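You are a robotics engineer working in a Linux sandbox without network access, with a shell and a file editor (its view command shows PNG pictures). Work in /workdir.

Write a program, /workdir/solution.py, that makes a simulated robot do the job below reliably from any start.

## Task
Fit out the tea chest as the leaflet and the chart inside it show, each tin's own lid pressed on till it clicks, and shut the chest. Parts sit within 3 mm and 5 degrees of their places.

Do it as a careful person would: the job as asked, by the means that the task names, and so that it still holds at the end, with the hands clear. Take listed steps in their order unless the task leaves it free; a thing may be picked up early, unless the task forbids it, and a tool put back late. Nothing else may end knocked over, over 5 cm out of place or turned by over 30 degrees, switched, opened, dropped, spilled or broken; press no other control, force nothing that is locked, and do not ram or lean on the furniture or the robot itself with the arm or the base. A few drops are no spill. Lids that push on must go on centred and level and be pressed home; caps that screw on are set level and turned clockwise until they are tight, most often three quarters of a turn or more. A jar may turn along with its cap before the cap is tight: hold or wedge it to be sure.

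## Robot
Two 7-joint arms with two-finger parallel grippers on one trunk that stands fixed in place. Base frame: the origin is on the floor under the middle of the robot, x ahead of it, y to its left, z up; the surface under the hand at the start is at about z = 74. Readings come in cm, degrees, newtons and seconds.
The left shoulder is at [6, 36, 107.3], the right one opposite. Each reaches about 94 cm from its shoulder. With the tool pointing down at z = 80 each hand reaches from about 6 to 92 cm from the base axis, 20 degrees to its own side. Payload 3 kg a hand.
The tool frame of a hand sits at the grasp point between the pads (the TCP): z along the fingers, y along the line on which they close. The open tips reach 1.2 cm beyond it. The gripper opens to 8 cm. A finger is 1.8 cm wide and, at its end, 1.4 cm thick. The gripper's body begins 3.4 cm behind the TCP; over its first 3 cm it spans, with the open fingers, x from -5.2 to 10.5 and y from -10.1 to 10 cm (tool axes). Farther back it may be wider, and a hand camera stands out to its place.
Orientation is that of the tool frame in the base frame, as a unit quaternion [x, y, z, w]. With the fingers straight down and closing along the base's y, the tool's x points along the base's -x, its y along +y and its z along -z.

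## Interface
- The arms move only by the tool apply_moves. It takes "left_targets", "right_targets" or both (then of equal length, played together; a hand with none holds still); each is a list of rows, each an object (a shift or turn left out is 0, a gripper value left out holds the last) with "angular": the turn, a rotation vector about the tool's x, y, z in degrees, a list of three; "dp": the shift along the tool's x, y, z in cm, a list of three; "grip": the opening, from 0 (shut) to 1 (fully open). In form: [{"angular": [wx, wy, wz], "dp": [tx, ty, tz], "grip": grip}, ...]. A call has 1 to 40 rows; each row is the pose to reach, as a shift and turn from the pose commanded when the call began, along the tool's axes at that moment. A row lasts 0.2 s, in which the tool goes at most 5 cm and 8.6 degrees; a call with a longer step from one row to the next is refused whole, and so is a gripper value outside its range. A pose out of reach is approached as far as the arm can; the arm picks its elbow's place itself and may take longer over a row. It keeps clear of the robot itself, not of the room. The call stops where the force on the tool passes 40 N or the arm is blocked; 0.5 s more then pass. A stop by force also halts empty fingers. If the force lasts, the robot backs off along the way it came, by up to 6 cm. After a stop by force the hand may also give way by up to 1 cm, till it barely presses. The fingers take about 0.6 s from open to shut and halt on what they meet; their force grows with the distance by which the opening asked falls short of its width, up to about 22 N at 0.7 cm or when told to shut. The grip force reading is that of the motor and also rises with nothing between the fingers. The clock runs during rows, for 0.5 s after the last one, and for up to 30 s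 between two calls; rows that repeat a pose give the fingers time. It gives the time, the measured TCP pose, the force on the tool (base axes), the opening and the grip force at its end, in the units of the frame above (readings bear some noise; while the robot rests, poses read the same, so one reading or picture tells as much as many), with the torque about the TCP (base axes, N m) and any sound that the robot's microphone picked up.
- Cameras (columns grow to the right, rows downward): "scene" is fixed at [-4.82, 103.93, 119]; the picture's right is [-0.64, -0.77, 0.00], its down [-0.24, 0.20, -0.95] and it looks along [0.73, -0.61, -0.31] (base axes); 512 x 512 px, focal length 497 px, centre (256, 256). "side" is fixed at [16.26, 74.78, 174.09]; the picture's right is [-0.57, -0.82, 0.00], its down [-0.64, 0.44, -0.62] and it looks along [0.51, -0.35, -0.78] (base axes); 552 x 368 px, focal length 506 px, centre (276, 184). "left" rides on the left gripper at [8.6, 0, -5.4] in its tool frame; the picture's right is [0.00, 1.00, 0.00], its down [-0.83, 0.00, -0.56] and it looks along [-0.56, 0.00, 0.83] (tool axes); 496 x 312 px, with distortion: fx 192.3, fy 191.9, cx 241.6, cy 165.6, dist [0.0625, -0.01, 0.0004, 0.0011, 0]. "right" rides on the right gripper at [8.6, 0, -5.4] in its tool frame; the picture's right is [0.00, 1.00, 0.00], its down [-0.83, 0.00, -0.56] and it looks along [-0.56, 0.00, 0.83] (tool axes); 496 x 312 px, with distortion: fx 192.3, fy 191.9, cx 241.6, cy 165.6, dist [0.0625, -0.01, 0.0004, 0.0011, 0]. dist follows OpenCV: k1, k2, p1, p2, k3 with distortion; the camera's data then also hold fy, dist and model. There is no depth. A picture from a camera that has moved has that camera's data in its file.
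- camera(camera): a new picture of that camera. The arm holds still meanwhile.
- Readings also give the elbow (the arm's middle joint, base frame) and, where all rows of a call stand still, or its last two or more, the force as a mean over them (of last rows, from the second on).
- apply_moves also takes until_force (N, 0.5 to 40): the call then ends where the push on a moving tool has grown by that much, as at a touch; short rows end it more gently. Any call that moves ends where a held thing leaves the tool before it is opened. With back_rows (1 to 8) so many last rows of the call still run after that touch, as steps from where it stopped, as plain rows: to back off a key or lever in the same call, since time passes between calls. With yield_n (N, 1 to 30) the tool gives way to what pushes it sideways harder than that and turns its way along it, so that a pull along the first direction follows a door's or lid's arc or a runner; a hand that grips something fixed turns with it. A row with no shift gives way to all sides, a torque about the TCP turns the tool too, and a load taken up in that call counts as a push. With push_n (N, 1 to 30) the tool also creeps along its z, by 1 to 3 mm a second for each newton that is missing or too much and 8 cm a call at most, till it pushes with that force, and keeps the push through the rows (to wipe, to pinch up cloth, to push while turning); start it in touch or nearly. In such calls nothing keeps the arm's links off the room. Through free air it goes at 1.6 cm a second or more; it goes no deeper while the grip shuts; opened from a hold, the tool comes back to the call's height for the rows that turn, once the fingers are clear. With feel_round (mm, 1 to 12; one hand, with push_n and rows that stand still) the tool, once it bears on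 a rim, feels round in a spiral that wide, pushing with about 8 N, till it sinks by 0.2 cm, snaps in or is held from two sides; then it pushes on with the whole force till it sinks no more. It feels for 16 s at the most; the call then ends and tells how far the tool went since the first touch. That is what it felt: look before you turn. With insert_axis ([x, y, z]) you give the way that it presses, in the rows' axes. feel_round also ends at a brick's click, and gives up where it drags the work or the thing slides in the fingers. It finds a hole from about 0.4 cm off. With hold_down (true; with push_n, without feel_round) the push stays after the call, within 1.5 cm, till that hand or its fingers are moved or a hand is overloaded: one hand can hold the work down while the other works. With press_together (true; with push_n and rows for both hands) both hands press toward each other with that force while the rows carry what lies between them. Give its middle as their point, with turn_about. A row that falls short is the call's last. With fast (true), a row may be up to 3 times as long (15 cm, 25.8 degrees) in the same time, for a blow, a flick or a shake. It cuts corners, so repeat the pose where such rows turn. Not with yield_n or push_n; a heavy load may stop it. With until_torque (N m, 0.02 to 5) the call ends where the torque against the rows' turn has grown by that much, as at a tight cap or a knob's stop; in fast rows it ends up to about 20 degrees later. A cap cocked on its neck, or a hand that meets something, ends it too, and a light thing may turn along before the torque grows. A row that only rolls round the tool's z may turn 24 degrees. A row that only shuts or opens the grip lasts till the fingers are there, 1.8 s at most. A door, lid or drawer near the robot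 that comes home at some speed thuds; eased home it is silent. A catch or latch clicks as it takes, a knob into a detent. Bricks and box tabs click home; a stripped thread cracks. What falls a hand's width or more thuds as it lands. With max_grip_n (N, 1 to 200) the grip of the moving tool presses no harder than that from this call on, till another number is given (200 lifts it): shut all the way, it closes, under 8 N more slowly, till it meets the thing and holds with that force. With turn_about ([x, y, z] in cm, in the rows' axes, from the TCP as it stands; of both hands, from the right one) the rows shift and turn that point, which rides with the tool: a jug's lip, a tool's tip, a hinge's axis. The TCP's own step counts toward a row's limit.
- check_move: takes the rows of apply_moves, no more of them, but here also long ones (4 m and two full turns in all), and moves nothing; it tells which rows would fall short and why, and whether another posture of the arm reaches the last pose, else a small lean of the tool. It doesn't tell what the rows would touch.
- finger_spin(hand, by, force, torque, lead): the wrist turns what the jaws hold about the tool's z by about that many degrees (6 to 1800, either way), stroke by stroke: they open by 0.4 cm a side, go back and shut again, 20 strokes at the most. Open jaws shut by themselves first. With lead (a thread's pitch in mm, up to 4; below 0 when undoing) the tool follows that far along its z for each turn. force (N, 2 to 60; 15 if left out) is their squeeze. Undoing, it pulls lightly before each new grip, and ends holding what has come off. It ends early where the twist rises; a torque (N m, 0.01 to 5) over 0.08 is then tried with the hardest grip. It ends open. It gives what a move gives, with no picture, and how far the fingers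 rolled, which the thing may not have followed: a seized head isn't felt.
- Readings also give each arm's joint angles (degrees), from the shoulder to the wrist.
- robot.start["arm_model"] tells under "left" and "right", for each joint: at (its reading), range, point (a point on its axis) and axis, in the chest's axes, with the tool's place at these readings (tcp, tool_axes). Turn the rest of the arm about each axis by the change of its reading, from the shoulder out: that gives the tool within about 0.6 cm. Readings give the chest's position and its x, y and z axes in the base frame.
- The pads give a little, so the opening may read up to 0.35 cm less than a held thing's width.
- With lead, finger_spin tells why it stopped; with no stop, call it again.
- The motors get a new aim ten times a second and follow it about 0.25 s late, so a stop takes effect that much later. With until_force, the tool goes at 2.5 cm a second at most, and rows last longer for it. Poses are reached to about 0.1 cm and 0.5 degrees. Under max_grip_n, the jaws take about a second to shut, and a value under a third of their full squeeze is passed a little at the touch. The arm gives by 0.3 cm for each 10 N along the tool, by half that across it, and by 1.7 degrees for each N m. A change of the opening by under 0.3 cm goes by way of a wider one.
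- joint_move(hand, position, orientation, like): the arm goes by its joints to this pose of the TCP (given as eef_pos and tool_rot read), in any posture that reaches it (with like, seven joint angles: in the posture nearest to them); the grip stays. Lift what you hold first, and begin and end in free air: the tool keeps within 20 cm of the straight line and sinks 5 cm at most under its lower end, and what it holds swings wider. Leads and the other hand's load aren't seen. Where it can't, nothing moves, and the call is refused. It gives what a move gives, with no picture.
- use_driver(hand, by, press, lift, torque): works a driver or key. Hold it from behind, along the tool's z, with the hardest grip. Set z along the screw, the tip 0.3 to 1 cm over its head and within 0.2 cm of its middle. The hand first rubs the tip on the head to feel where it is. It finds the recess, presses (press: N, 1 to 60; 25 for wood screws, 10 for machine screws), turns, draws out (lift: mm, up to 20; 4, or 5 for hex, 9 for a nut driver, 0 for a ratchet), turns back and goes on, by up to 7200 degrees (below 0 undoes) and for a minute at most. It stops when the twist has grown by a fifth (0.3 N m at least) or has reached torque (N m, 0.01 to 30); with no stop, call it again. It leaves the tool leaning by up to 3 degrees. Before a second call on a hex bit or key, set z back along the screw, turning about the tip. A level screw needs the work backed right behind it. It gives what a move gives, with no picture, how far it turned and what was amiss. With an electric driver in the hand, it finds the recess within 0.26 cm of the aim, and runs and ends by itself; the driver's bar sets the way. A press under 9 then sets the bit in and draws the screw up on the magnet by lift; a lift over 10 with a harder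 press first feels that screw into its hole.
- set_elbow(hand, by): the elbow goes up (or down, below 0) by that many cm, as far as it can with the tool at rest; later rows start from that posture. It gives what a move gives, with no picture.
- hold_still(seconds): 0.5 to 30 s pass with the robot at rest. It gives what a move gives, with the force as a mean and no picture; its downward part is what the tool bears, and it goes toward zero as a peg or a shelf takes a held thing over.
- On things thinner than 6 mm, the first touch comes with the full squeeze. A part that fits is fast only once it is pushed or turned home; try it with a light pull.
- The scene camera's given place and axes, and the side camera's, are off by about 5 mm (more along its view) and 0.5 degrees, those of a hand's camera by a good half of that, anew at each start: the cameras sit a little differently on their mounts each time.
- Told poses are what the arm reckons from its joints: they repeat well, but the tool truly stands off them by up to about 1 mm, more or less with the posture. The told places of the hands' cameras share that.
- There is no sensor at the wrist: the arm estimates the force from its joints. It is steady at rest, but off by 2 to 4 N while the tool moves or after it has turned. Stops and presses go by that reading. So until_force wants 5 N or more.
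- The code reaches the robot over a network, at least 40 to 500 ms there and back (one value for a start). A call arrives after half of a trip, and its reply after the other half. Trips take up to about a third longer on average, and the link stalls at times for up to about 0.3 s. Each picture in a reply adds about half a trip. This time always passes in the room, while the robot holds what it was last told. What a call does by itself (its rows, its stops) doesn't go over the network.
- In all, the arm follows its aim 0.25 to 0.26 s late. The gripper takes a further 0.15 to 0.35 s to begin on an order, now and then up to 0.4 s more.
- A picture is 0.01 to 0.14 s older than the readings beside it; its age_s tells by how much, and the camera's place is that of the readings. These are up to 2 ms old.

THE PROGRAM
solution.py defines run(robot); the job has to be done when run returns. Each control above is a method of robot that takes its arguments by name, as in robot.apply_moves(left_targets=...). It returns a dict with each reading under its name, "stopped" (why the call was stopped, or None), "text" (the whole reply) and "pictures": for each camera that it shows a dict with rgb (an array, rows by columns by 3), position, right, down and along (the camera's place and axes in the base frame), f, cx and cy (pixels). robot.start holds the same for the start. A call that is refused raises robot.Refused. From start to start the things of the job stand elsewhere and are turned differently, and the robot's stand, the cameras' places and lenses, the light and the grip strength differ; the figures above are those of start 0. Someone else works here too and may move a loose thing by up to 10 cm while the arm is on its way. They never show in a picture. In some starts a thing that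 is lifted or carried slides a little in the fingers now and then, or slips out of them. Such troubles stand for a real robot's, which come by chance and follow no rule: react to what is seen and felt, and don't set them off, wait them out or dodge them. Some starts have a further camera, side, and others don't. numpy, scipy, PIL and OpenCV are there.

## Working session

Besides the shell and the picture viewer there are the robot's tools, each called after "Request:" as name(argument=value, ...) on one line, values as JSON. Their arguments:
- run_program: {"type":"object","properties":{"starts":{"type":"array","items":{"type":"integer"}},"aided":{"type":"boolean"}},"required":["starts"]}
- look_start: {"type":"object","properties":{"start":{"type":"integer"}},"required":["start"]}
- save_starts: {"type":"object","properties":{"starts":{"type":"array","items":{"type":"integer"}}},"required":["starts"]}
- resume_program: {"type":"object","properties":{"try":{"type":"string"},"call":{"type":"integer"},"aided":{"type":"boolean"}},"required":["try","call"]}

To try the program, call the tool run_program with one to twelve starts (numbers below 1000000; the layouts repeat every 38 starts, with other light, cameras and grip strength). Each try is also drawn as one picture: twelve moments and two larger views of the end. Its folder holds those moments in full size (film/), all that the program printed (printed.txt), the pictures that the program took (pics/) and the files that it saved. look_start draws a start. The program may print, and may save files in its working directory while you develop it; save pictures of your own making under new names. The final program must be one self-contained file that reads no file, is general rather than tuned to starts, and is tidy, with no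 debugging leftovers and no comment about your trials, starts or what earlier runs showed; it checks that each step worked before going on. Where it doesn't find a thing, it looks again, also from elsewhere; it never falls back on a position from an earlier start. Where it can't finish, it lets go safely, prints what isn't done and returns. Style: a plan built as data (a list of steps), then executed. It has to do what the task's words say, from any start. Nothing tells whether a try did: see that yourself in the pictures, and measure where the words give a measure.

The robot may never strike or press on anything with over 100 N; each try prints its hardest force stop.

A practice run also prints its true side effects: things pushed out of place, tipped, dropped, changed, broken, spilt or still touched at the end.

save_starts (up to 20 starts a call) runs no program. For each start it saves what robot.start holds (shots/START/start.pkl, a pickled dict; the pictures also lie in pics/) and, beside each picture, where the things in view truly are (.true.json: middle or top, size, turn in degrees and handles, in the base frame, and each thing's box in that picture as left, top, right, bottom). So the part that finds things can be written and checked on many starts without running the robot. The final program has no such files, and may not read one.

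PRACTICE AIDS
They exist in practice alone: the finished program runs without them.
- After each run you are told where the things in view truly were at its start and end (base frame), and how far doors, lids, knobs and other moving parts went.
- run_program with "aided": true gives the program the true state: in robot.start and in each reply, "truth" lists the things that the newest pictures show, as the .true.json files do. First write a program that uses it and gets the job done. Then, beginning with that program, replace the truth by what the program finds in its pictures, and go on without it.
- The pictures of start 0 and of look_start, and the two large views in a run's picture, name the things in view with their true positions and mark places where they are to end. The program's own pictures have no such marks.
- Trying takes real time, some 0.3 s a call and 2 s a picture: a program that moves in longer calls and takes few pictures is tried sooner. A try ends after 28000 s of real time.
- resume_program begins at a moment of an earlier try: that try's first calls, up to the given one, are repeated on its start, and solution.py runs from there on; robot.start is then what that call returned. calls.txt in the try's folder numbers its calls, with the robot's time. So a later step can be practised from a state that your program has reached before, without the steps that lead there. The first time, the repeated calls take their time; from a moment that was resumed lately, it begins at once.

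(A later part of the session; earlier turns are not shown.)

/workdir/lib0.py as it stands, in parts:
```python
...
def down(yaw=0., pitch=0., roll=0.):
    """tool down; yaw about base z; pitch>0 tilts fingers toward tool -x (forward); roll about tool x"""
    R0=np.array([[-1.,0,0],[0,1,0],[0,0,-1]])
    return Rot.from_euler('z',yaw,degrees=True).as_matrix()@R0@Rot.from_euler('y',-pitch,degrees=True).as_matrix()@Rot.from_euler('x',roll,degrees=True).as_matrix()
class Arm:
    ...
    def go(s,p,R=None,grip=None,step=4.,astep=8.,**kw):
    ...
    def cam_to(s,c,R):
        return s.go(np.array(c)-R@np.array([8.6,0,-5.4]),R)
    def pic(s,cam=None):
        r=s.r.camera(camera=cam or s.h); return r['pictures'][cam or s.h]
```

Request:
run_program(starts=[0], aided=true)

```text
start 0: the program ran to its end; ended at 33 s after 26 calls; force stops 0; side effects: none; picture: runs/003_start0/film.png
truly, at the start (base frame, cm): tea chest middle [74.0, 27.5, 76.7], turned -77.0 degrees; long divider middle [87.5, -3.9, 76.9], turned -92.0 degrees; short divider middle [82.8, 3.8, 76.9], turned -92.0 degrees; short divider middle [82.3, -11.2, 76.9], turned -92.0 degrees; short divider middle [77.5, -3.6, 76.9], turned -92.0 degrees; green tea tin middle [73.1, 49.5, 78.0], turned -102.0 degrees; red tea tin middle [63.6, 66.4, 78.0], turned -88.0 degrees; yellow tea tin middle [81.9, 58.3, 78.0], turned -74.0 degrees; blue tea tin middle [64.1, 49.2, 78.0], turned -102.0 degrees; white tea tin middle [72.6, 66.6, 78.0], turned -88.0 degrees; purple tea tin middle [63.9, 57.8, 78.0], turned -74.0 degrees; tea infuser middle [81.6, 66.9, 78.2], turned -178.0 degrees; small honey jar middle [72.9, 58.0, 78.1], turned -88.0 degrees; green tin lid middle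 [70.8, -3.3, 75.6], turned 178.0 degrees; red tin lid middle [61.9, -12.2, 75.6], turned 178.0 degrees; yellow tin lid middle [62.6, 6.2, 75.6], turned 178.0 degrees
truly, at the end (base frame, cm): tea chest middle [74.0, 27.5, 76.7], turned -77.0 degrees; long divider middle [87.5, -3.9, 76.9], turned -92.0 degrees; short divider middle [82.8, 3.8, 76.9], turned -92.0 degrees; short divider middle [82.3, -11.2, 76.9], turned -92.0 degrees; short divider middle [77.5, -3.6, 76.9], turned -92.0 degrees; green tea tin middle [73.1, 49.5, 78.0], turned -102.0 degrees; red tea tin middle [63.6, 66.4, 78.0], turned -88.0 degrees; yellow tea tin middle [81.9, 58.3, 78.0], turned -74.0 degrees; blue tea tin middle [64.1, 49.2, 78.0], turned -102.0 degrees; white tea tin middle [72.6, 66.6, 78.0], turned -88.0 degrees; purple tea tin middle [63.9, 57.8, 78.0], turned -74.0 degrees; tea infuser middle [81.6, 66.9, 78.2], turned -178.0 degrees; small honey jar middle [72.9, 58.0, 78.1], turned -88.0 degrees; green tin lid middle [70.8, -3.3, 75.6], turned 178.0 degrees; red tin lid middle [61.9, -12.2, 75.6], turned 178.0 degrees; yellow tin lid middle [62.6, 6.2, 75.6], turned 178.0 degrees
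.02, 0.03]
right_grip_width: 8.0
right_grip_force: 0.0
right_joint angles: [26.9, 16.3, 4.9, 101.7, -1.6, 62.1, 32.3]
right_elbow: [20.6, -27.81, 135.31]
left joints allow a turn about the tool's z of: [180.0, -140.0]
chest position: [-0.0, 0.0, 107.29]
chest axes: [[1.0, -0.0002, 0.0002], [0.0002, 1.0, 0.0], [-0.0002, 0.0, 1.0]] ['stopped', 'text', 'time_s', 'left_eef_pos', 'left_tool_rot', 'left_wrist_force', 'left_torque', 'left_grip_width', 'left_grip_force', 'left_joint angles', 'left_elbow', 'right_eef_pos', 'right_tool_rot', 'right_wrist_force', 'right_torque', 'right_grip_width', 'right_grip_force', 'right_joint angles', 'right_elbow', "left joints allow a turn about the tool's z of", 'chest position', 'chest axes', 'truth', 'pictures'] [] 1.4051086902618408
taken ['stopped', 'text', 'taken', 'truth', 'pictures'] 1.2199785709381104
time_s: 11.0
left_eef_pos: [80.03, 55.01, 100.04]
left_tool_rot: [0.0, 0.94, 0.003, 0.342]
left_wrist_force: [2.3, 0.7, -1.0]
left_torque: [0.08, 0.13, -0.3]
left_grip_width: 8.0
left_grip_force: 0.1
left_joint angles: [-37.3, 32.3, 24.9, 102.9, -2.6, 9.0, -17.9]
left_elbow: [26.59, 47.3, 130.0]
right_eef_pos: [60.1, -3.08, 103.9]
right_tool_rot: [-0.001, 1.0, -0.001, -0.001]
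right_wrist_force: [-0.3, -0.2, 0.5]
right_torque: [0.19, -0.05, 0.04]
right_grip_width: 8.0
right_grip_force: 0.0
right_joint angles: [26.9, 16.3, 4.9, 101.7, -1.6, 62.2, 32.3]
right_elbow: [20.6, -27.81, 135.31]
left joints allow a turn about the tool's z of: [230.0, -170.0]
chest position: [0.02, 0.01, 107.29]
chest axes: [[1.0, 0.0, 0.0], [0.0, 1.0, 0.0], [0.0, 0.0, 1.0]]
time_s: 31.5
left_eef_pos: [60.09, 50.1, 104.96]
left_tool_rot: [-0.111, 0.994, -0.003, -0.002]
left_wrist_force: [1.8, 1.8, -1.8]
left_torque: [-0.12, -0.02, -0.17]
left_grip_width: 8.0
left_grip_force: 0.0
left_joint angles: [-32.2, 3.4, 17.7, 117.8, -0.8, 59.2, -1.4]
left_elbow: [15.49, 39.0, 138.4]
right_eef_pos: [79.07, -4.04, 88.03]
right_tool_rot: [-0.002, 1.0, 0.002, -0.026]
right_wrist_force: [-0.2, 0.2, 0.6]
right_torque: [0.07, 0.02, 0.21]
right_grip_width: 8.0
right_grip_force: 0.0
right_joint angles: [22.3, 73.4, 3.4, 27.8, -1.9, 81.5, 23.5]
right_elbow: [36.0, -23.22, 108.4]
right hand out of reach, approached as far as the arm can: row 4 (row 4: the arm is stretched; short by 1.6 cm and 7.0 degrees)
right joints allow a turn about the tool's z of: [100.0, -230.0]
chest position: [0.02, 0.01, 107.29]
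chest axes: [[1.0, 0.0, 0.0], [0.0, 1.0, 0.0], [0.0, 0.0, 1.0]]
```

```bash
cd /workdir; ls runs runs/003_start0 runs/003_start0/pics; cat runs/003_start0/calls.txt; head -c 1500 runs/003_start0/printed.txt
```

```text
runs:
003_start0

runs/003_start0:
calls.txt
film
film.png
pics
printed.txt
solution.py

runs/003_start0/pics:
000_left.json
000_left.png
000_right.json
000_right.png
000_scene.json
000_scene.png
000_side.json
000_side.png
002_left.json
002_left.png
004_left.json
004_left.png
007_left.json
007_left.png
009_left.json
009_left.png
013_left.json
013_left.png
016_left.json
016_left.png
018_left.json
018_left.png
019_scene.json
019_scene.png
020_side.json
020_side.png
024_right.json
024_right.png
026_right.json
026_right.png
028_right.json
028_right.png
029_scene.json
029_scene.png
030_side.json
030_side.png
1 2.5 s apply_moves
2 2.8 s camera
3 4.6 s apply_moves
4 4.9 s camera
5 7.3 s apply_moves
6 7.6 s camera
7 11.0 s apply_moves
8 11.3 s camera
9 13.8 s apply_moves
10 16.6 s apply_moves
11 17.0 s camera
12 18.9 s apply_moves
13 19.2 s camera
14 21.5 s apply_moves
15 21.8 s camera
16 22.3 s camera
17 22.8 s camera
18 25.3 s apply_moves
19 27.4 s apply_moves
20 27.6 s camera
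21 29.2 s apply_moves
22 29.5 s camera
23 31.5 s apply_moves
24 31.8 s camera
25 32.3 s camera
26 32.7 s camera
['tea chest', 'long divider', 'short divider', 'short divider', 'short divider', 'green tea tin', 'red tea tin', 'yellow tea tin', 'blue tea tin', 'white tea tin', 'purple tea tin', 'tea infuser', 'small honey jar', 'green tin lid', 'red tin lid', 'yellow tin lid']
time_s: 2.5
left_eef_pos: [55.03, 57.95, 100.01]
left_tool_rot: [0.0, 1.0, 0.0, -0.002]
left_wrist_force: [-0.9, 0.3, -0.5]
left_torque: [-0.12, -0.18, -0.05]
left_grip_width: 8.0
left_grip_force: 0.0
left_joint angles: [-38.3, 3.2, 14.4, 125.8, -1.2, 51.4, -23.2]
left_elbow: [14.91, 40.39, 138.41]
right_eef_pos: [60.09, -3.11, 103.94]
right_tool_rot: [-0.001, 1.0, 0.0, 0.0]
right_wrist_force: [-0.6, -0.9, 1.4]
right_torque: [0.2, -0.02, 0.03]
right_grip_width: 8.0
right_grip_force: 0.0
right_joint angles: [26.9, 16.3, 4.9, 101.7, -1.6, 62.1, 32.3]
right_elbow: [20.6, -27.81, 135.31]
left joints allow a turn about the tool's z of: [180.0, -140.0]
chest position: [-0.0, 0.0, 107.29]
chest axes: [[1.0, -0.0002, 0.0002], [0.0002, 1.0, 0.0], [-0.0002, 0.0, 1.0]] ['stopped', 'text', 'time_s', 'left_eef_pos', 'left_tool_rot', 'left_wrist_force', 'left_torque', 'left_grip_width', 'left_grip_force', 'left_joint angles', 'left_elbow', 'right_eef_pos', 'right_tool_rot', 'right_wrist_force', 'right_torque', 'right_grip_width', 'right_grip_force', 'right_joint angles', 'right_elbow', "left joints allow a turn about the tool's z of", 'chest position', 'chest axes', 'truth', 'pictures'] [] 1.4051086902618408
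taken ['stopped', 't
```

```bash
cd /workdir; cat > mont.py <<'EOF'
import sys, cv2, numpy as np
# mont.py out cols scale rot180 files...
out=sys.argv[1]; cols=int(sys.argv[2]); s=float(sys.argv[3]); rot=int(sys.argv[4]); fs=sys.argv[5:]
ims=[]
for f in fs:
    im=cv2.imread(f)
    if rot and ('left' in f or 'right' in f): im=cv2.rotate(im,cv2.ROTATE_180)
    im=cv2.resize(im,None,fx=s,fy=s,interpolation=cv2.INTER_CUBIC if s>1 else cv2.INTER_AREA)
    im=(255*(im/255.)**0.8).astype('uint8')
    cv2.putText(im,f.split('/')[-1][:-4],(5,16),0,0.5,(0,255,255),1)
    ims.append(im)
H=max(i.shape[0] for i in ims); W=max(i.shape[1] for i in ims)
ims=[cv2.copyMakeBorder(i,0,H-i.shape[0],0,W-i.shape[1],0) for i in ims]
while len(ims)%cols: ims.append(np.zeros_like(ims[0]))
cv2.imwrite(out,np.vstack([np.hstack(ims[i:i+cols]) for i in range(0,len(ims),cols)]))
EOF
P=runs/003_start0/pics; python3 mont.py tmp/a.png 2 1.9 1 $P/002_left.png $P/004_left.png $P/007_left.png $P/009_left.png; python3 mont.py tmp/b.png 2 1.9 1 $P/013_left.png $P/016_left.png $P/018_left.png $P/024_right.png $P/026_right.png $P/028_right.png
```

```text
(no output)
```

View /workdir/tmp/a.png

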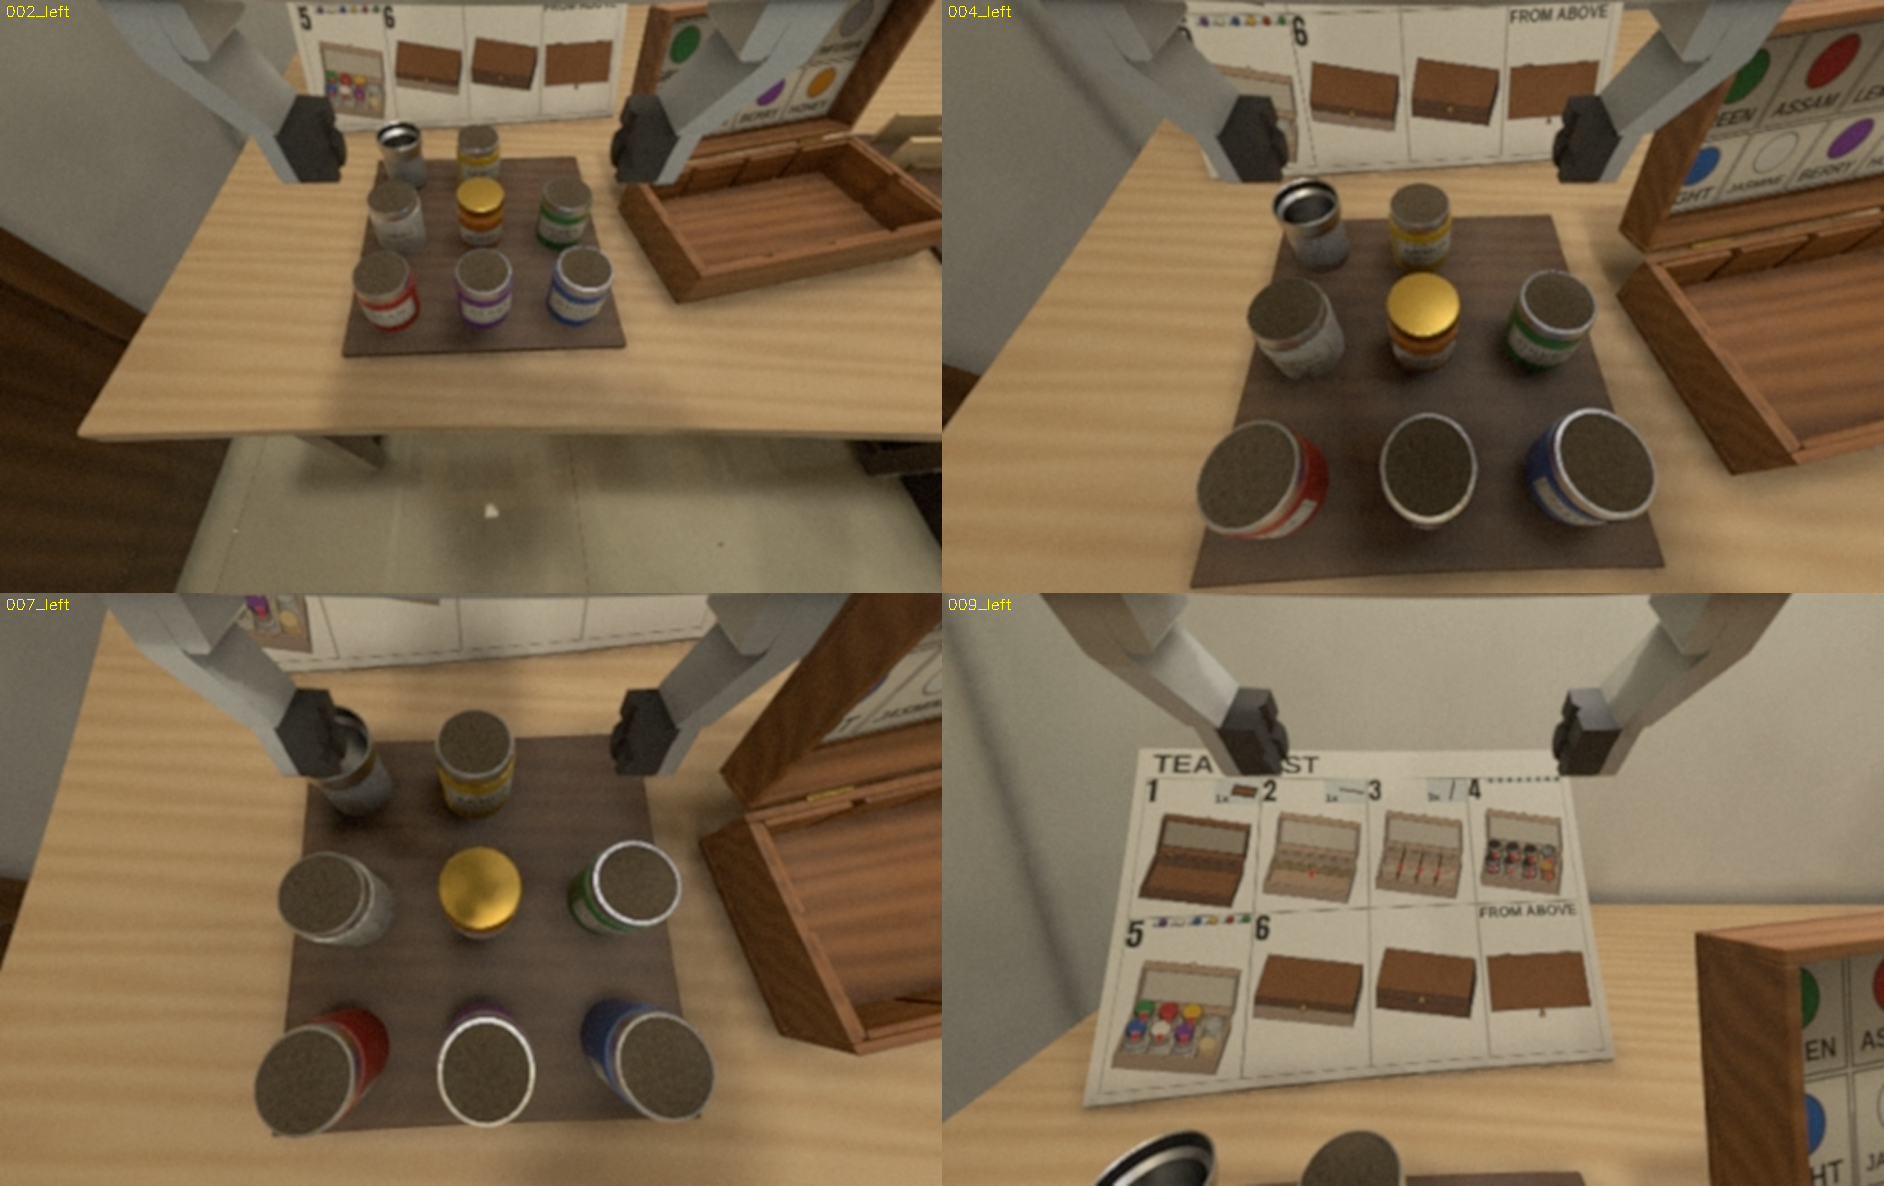

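View /workdir/tmp/b.png

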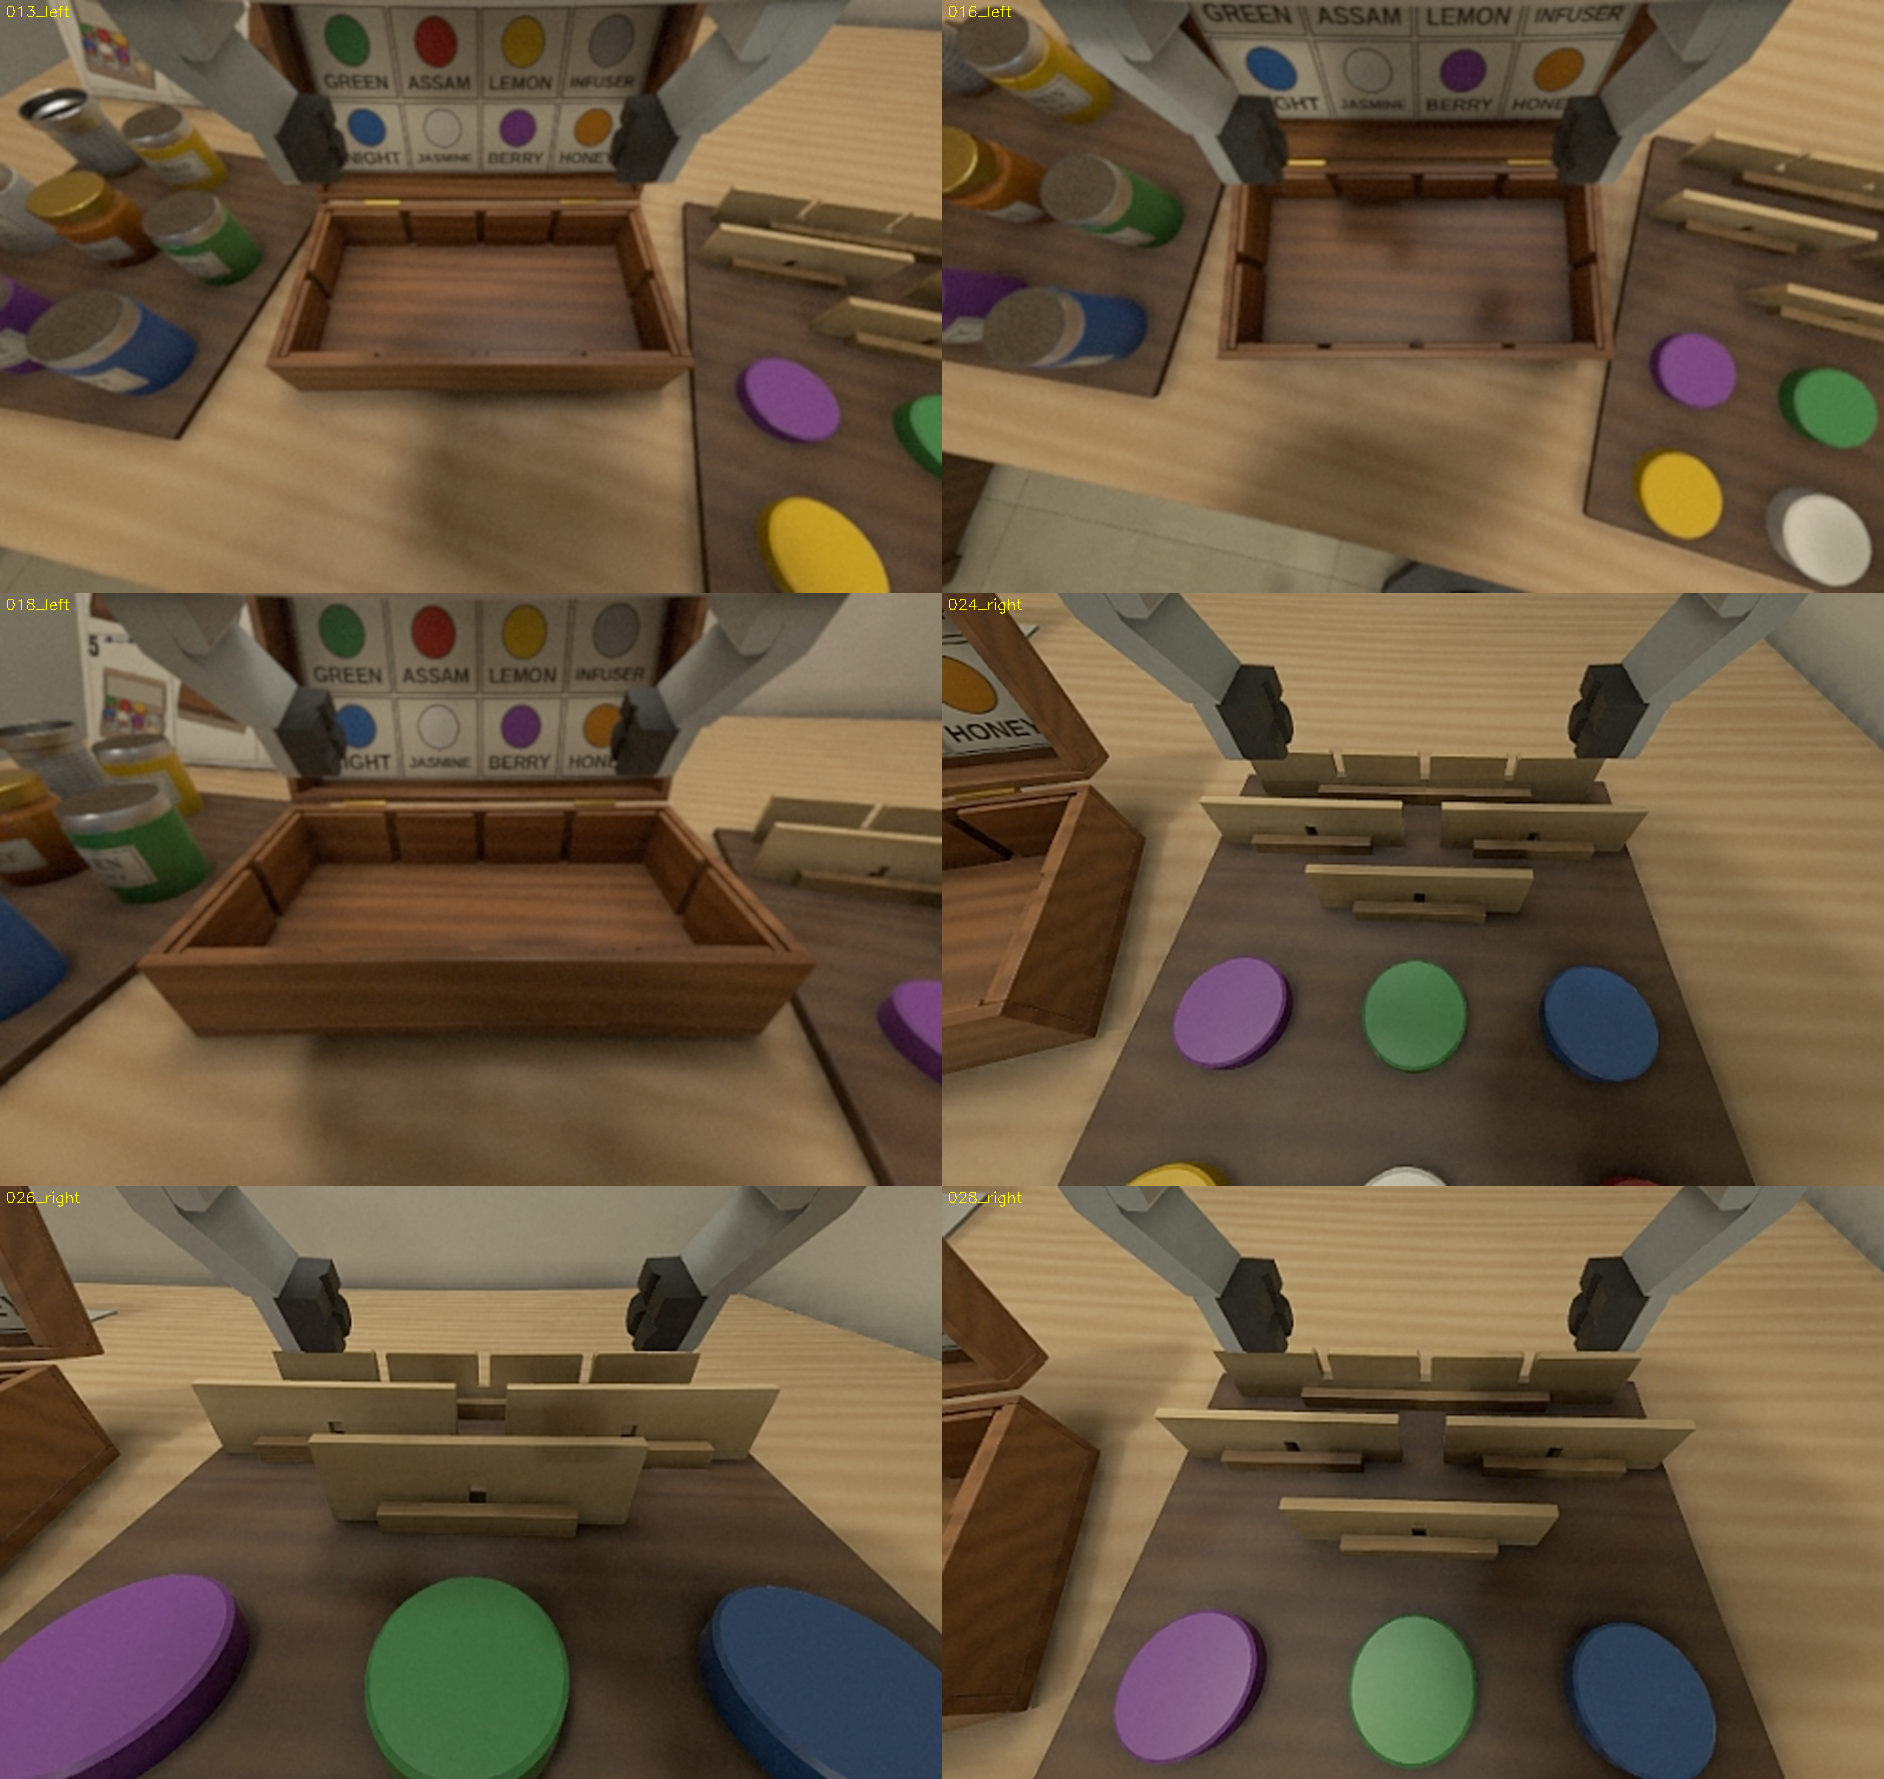

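```bash
cd /workdir; cat lib0.py > solution.py; cat >> solution.py <<'EOF'
def look(c, target, up=(0,0,1)):
    """tool rotation so that the camera at c looks at target, picture-down towards up"""
    a=np.array(target,float)-c; a/=np.linalg.norm(a)
    d=np.array(up,float); d-=a*(a@d); d/=np.linalg.norm(d)
    r=np.cross(d,a)
    C=np.array([[0,1,0],[-.8277,0,-.5612],[-.5612,0,.8277]]).T
    return np.array([r,d,a]).T@C.T
def run(robot):
    L=Arm(robot,'left'); Rr=Arm(robot,'right')
    L.go([60,58,104],down(0))
    L.go([86,56,102],down(0,50)); L.pic()
    L.go([91,50,104],down(0,50)); L.pic()
    L.go([91,64,97],down(0,45)); L.pic()
    L.go([70,56,100],down(0,0))
    L.go([76,47,95],down(-77,0)); L.pic()
    L.go([79,47,90],down(-77,25)); L.pic()
    L.go([60,40,100],down(0,0))
    L.go([52,18,105],down(0,0))
    for c,t in (([52,-8,105],[50,18,110]),([68,-4,108],[50,18,109])):
        R=look(np.array(c,float),t)
        Rr.go([50,-15,105])
        Rr.cam_to(c,R); print(Rr.last['stopped'],Rr.last['right_eef_pos']); Rr.pic()
    L.go([52,18,105],down(-90,0)); Rr.pic()
    L.go([52,18,105],down(-45,0),grip=0.3); Rr.pic(); L.pic()
    L.go([52,18,105],down(-45,0),grip=0.); Rr.pic(); L.pic()
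    L.go([50,45,105],down(0,0),grip=1.)
    Rr.go([60,-15,100],down(0))
    Rr.go([76,-20,90],down(70,20)); Rr.pic()
    Rr.go([80,-16,84],down(88,20)); Rr.pic(); print(Rr.last['text'])
    Rr.go([70,0,95],down(90,0))
    Rr.go([72,5,92],down(90,30)); Rr.pic(); print(Rr.last['text'])
EOF
```

```text
(no output)
```

Request:
run_program(starts=[0], aided=true)

```text
start 0: the program ran to its end; ended at 61 s after 37 calls; force stops 0; side effects: none; picture: runs/004_start0/film.png
truly, at the start (base frame, cm): tea chest middle [74.0, 27.5, 76.7], turned -77.0 degrees; long divider middle [87.5, -3.9, 76.9], turned -92.0 degrees; short divider middle [82.8, 3.8, 76.9], turned -92.0 degrees; short divider middle [82.3, -11.2, 76.9], turned -92.0 degrees; short divider middle [77.5, -3.6, 76.9], turned -92.0 degrees; green tea tin middle [73.1, 49.5, 78.0], turned -102.0 degrees; red tea tin middle [63.6, 66.4, 78.0], turned -88.0 degrees; yellow tea tin middle [81.9, 58.3, 78.0], turned -74.0 degrees; blue tea tin middle [64.1, 49.2, 78.0], turned -102.0 degrees; white tea tin middle [72.6, 66.6, 78.0], turned -88.0 degrees; purple tea tin middle [63.9, 57.8, 78.0], turned -74.0 degrees; tea infuser middle [81.6, 66.9, 78.2], turned -178.0 degrees; small honey jar middle [72.9, 58.0, 78.1], turned -88.0 degrees; green tin lid middle [70.8, -3.3, 75.6], turned 178.0 degrees; red tin lid middle [61.9, -12.2, 75.6], turned 178.0 degrees; yellow tin lid middle [62.6, 6.2, 75.6], turned 178.0 degrees
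truly, at the end (base frame, cm): tea chest middle [74.0, 27.5, 76.7], turned -77.0 degrees; long divider middle [87.5, -3.9, 76.9], turned -92.0 degrees; short divider middle [82.8, 3.8, 76.9], turned -92.0 degrees; short divider middle [82.3, -11.2, 76.9], turned -92.0 degrees; short divider middle [77.5, -3.6, 76.9], turned -92.0 degrees; green tea tin middle [73.1, 49.5, 78.0], turned -102.0 degrees; red tea tin middle [63.6, 66.4, 78.0], turned -88.0 degrees; yellow tea tin middle [81.9, 58.3, 78.0], turned -74.0 degrees; blue tea tin middle [64.1, 49.2, 78.0], turned -102.0 degrees; white tea tin middle [72.6, 66.6, 78.0], turned -88.0 degrees; purple tea tin middle [63.9, 57.8, 78.0], turned -74.0 degrees; tea infuser middle [81.6, 66.9, 78.2], turned -178.0 degrees; small honey jar middle [72.9, 58.0, 78.1], turned -88.0 degrees; green tin lid middle [70.8, -3.3, 75.6], turned 178.0 degrees; red tin lid middle [61.9, -12.2, 75.6], turned 178.0 degrees; yellow tin lid middle [62.6, 6.2, 75.6], turned 178.0 degrees
None [51.36, 0.34, 110.76]
None [62.27, 2.95, 112.36]
time_s: 56.0
left_eef_pos: [50.03, 44.95, 104.95]
left_tool_rot: [0.003, 1.0, -0.001, -0.001]
left_wrist_force: [0.7, 2.0, -1.0]
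left_torque: [-0.24, -0.06, -0.16]
left_grip_width: 8.0
left_grip_force: 0.0
left_joint angles: [-25.3, -15.7, 13.2, 138.8, 4.4, 56.8, -15.3]
left_elbow: [5.99, 33.89, 139.9]
right_eef_pos: [79.95, -16.01, 83.96]
right_tool_rot: [-0.686, 0.708, 0.119, 0.121]
right_wrist_force: [2.2, -2.3, -0.5]
right_torque: [0.33, 0.66, -0.05]
right_grip_width: 8.0
right_grip_force: 0.0
right_joint angles: [23.2, 55.7, -17.3, 70.5, 40.6, 56.9, -97.6]
right_elbow: [35.0, -26.21, 118.6]
right joints allow a turn about the tool's z of: [220.0, -140.0]
chest position: [-0.0, 0.01, 107.29]
chest axes: [[1.0, 0.0, 0.0002], [0.0, 1.0, 0.0], [-0.0002, 0.0, 1.0]]
time_s: 60.3
left_eef_pos: [50.08, 44.95, 104.93]
left_tool_rot: [0.003, 1.0, -0.002, -0.001]
left_wrist_force: [0.7, 0.1, -1.7]
left_torque: [0.05, 0.1, -0.15]
left_grip_width: 8.0
left_grip_force: 0.1
left_joint angles: [-25.2, -15.7, 13.2, 138.8, 4.4, 56.8, -15.3]
left_elbow: [6.1, 33.89, 139.9]
right_eef_pos: [72.04, 5.03, 92.03]
right_tool_rot: [0.684, -0.682, -0.183, -0.184]
right_wrist_force: [2.8, -1.6, -0.1]
right_torque: [0.19, 0.7, -0.12]
right_grip_width: 8.0
right_grip_force: 0.1
right_joint angles: [36.8, 45.7, -12.7, 77.9, 47.1, 51.5, -89.8]
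right_elbow: [29.71, -20.59, 123.6]
right joints allow a turn about the tool's z of: [210.0, -160.0]
chest position: [0.03, 0.0, 107.29]
chest axes: [[1.0, 0.0, -0.0001], [0.0, 1.0, 0.0], [0.0001, 0.0, 1.0]]
```

```bash
cd /workdir; P=runs/004_start0/pics; ls $P/*.png | tail -n +5 | tr '\n' ' '; F=($(ls $P/*.png | tail -n +5)); python3 mont.py tmp/a.png 2 1.9 1 ${F[@]:0:6}; python3 mont.py tmp/b.png 2 1.9 1 ${F[@]:6:6};python3 mont.py tmp/c.png 2 1.9 1 ${F[@]:12:6}
```

```text
runs/004_start0/pics/004_left.png runs/004_start0/pics/006_left.png runs/004_start0/pics/008_left.png runs/004_start0/pics/012_left.png runs/004_start0/pics/015_left.png runs/004_start0/pics/022_right.png runs/004_start0/pics/026_right.png runs/004_start0/pics/028_right.png runs/004_start0/pics/031_right.png runs/004_start0/pics/032_left.png runs/004_start0/pics/034_right.png runs/004_start0/pics/035_left.png runs/004_start0/pics/041_right.png runs/004_start0/pics/043_right.png runs/004_start0/pics/047_right.png 
```

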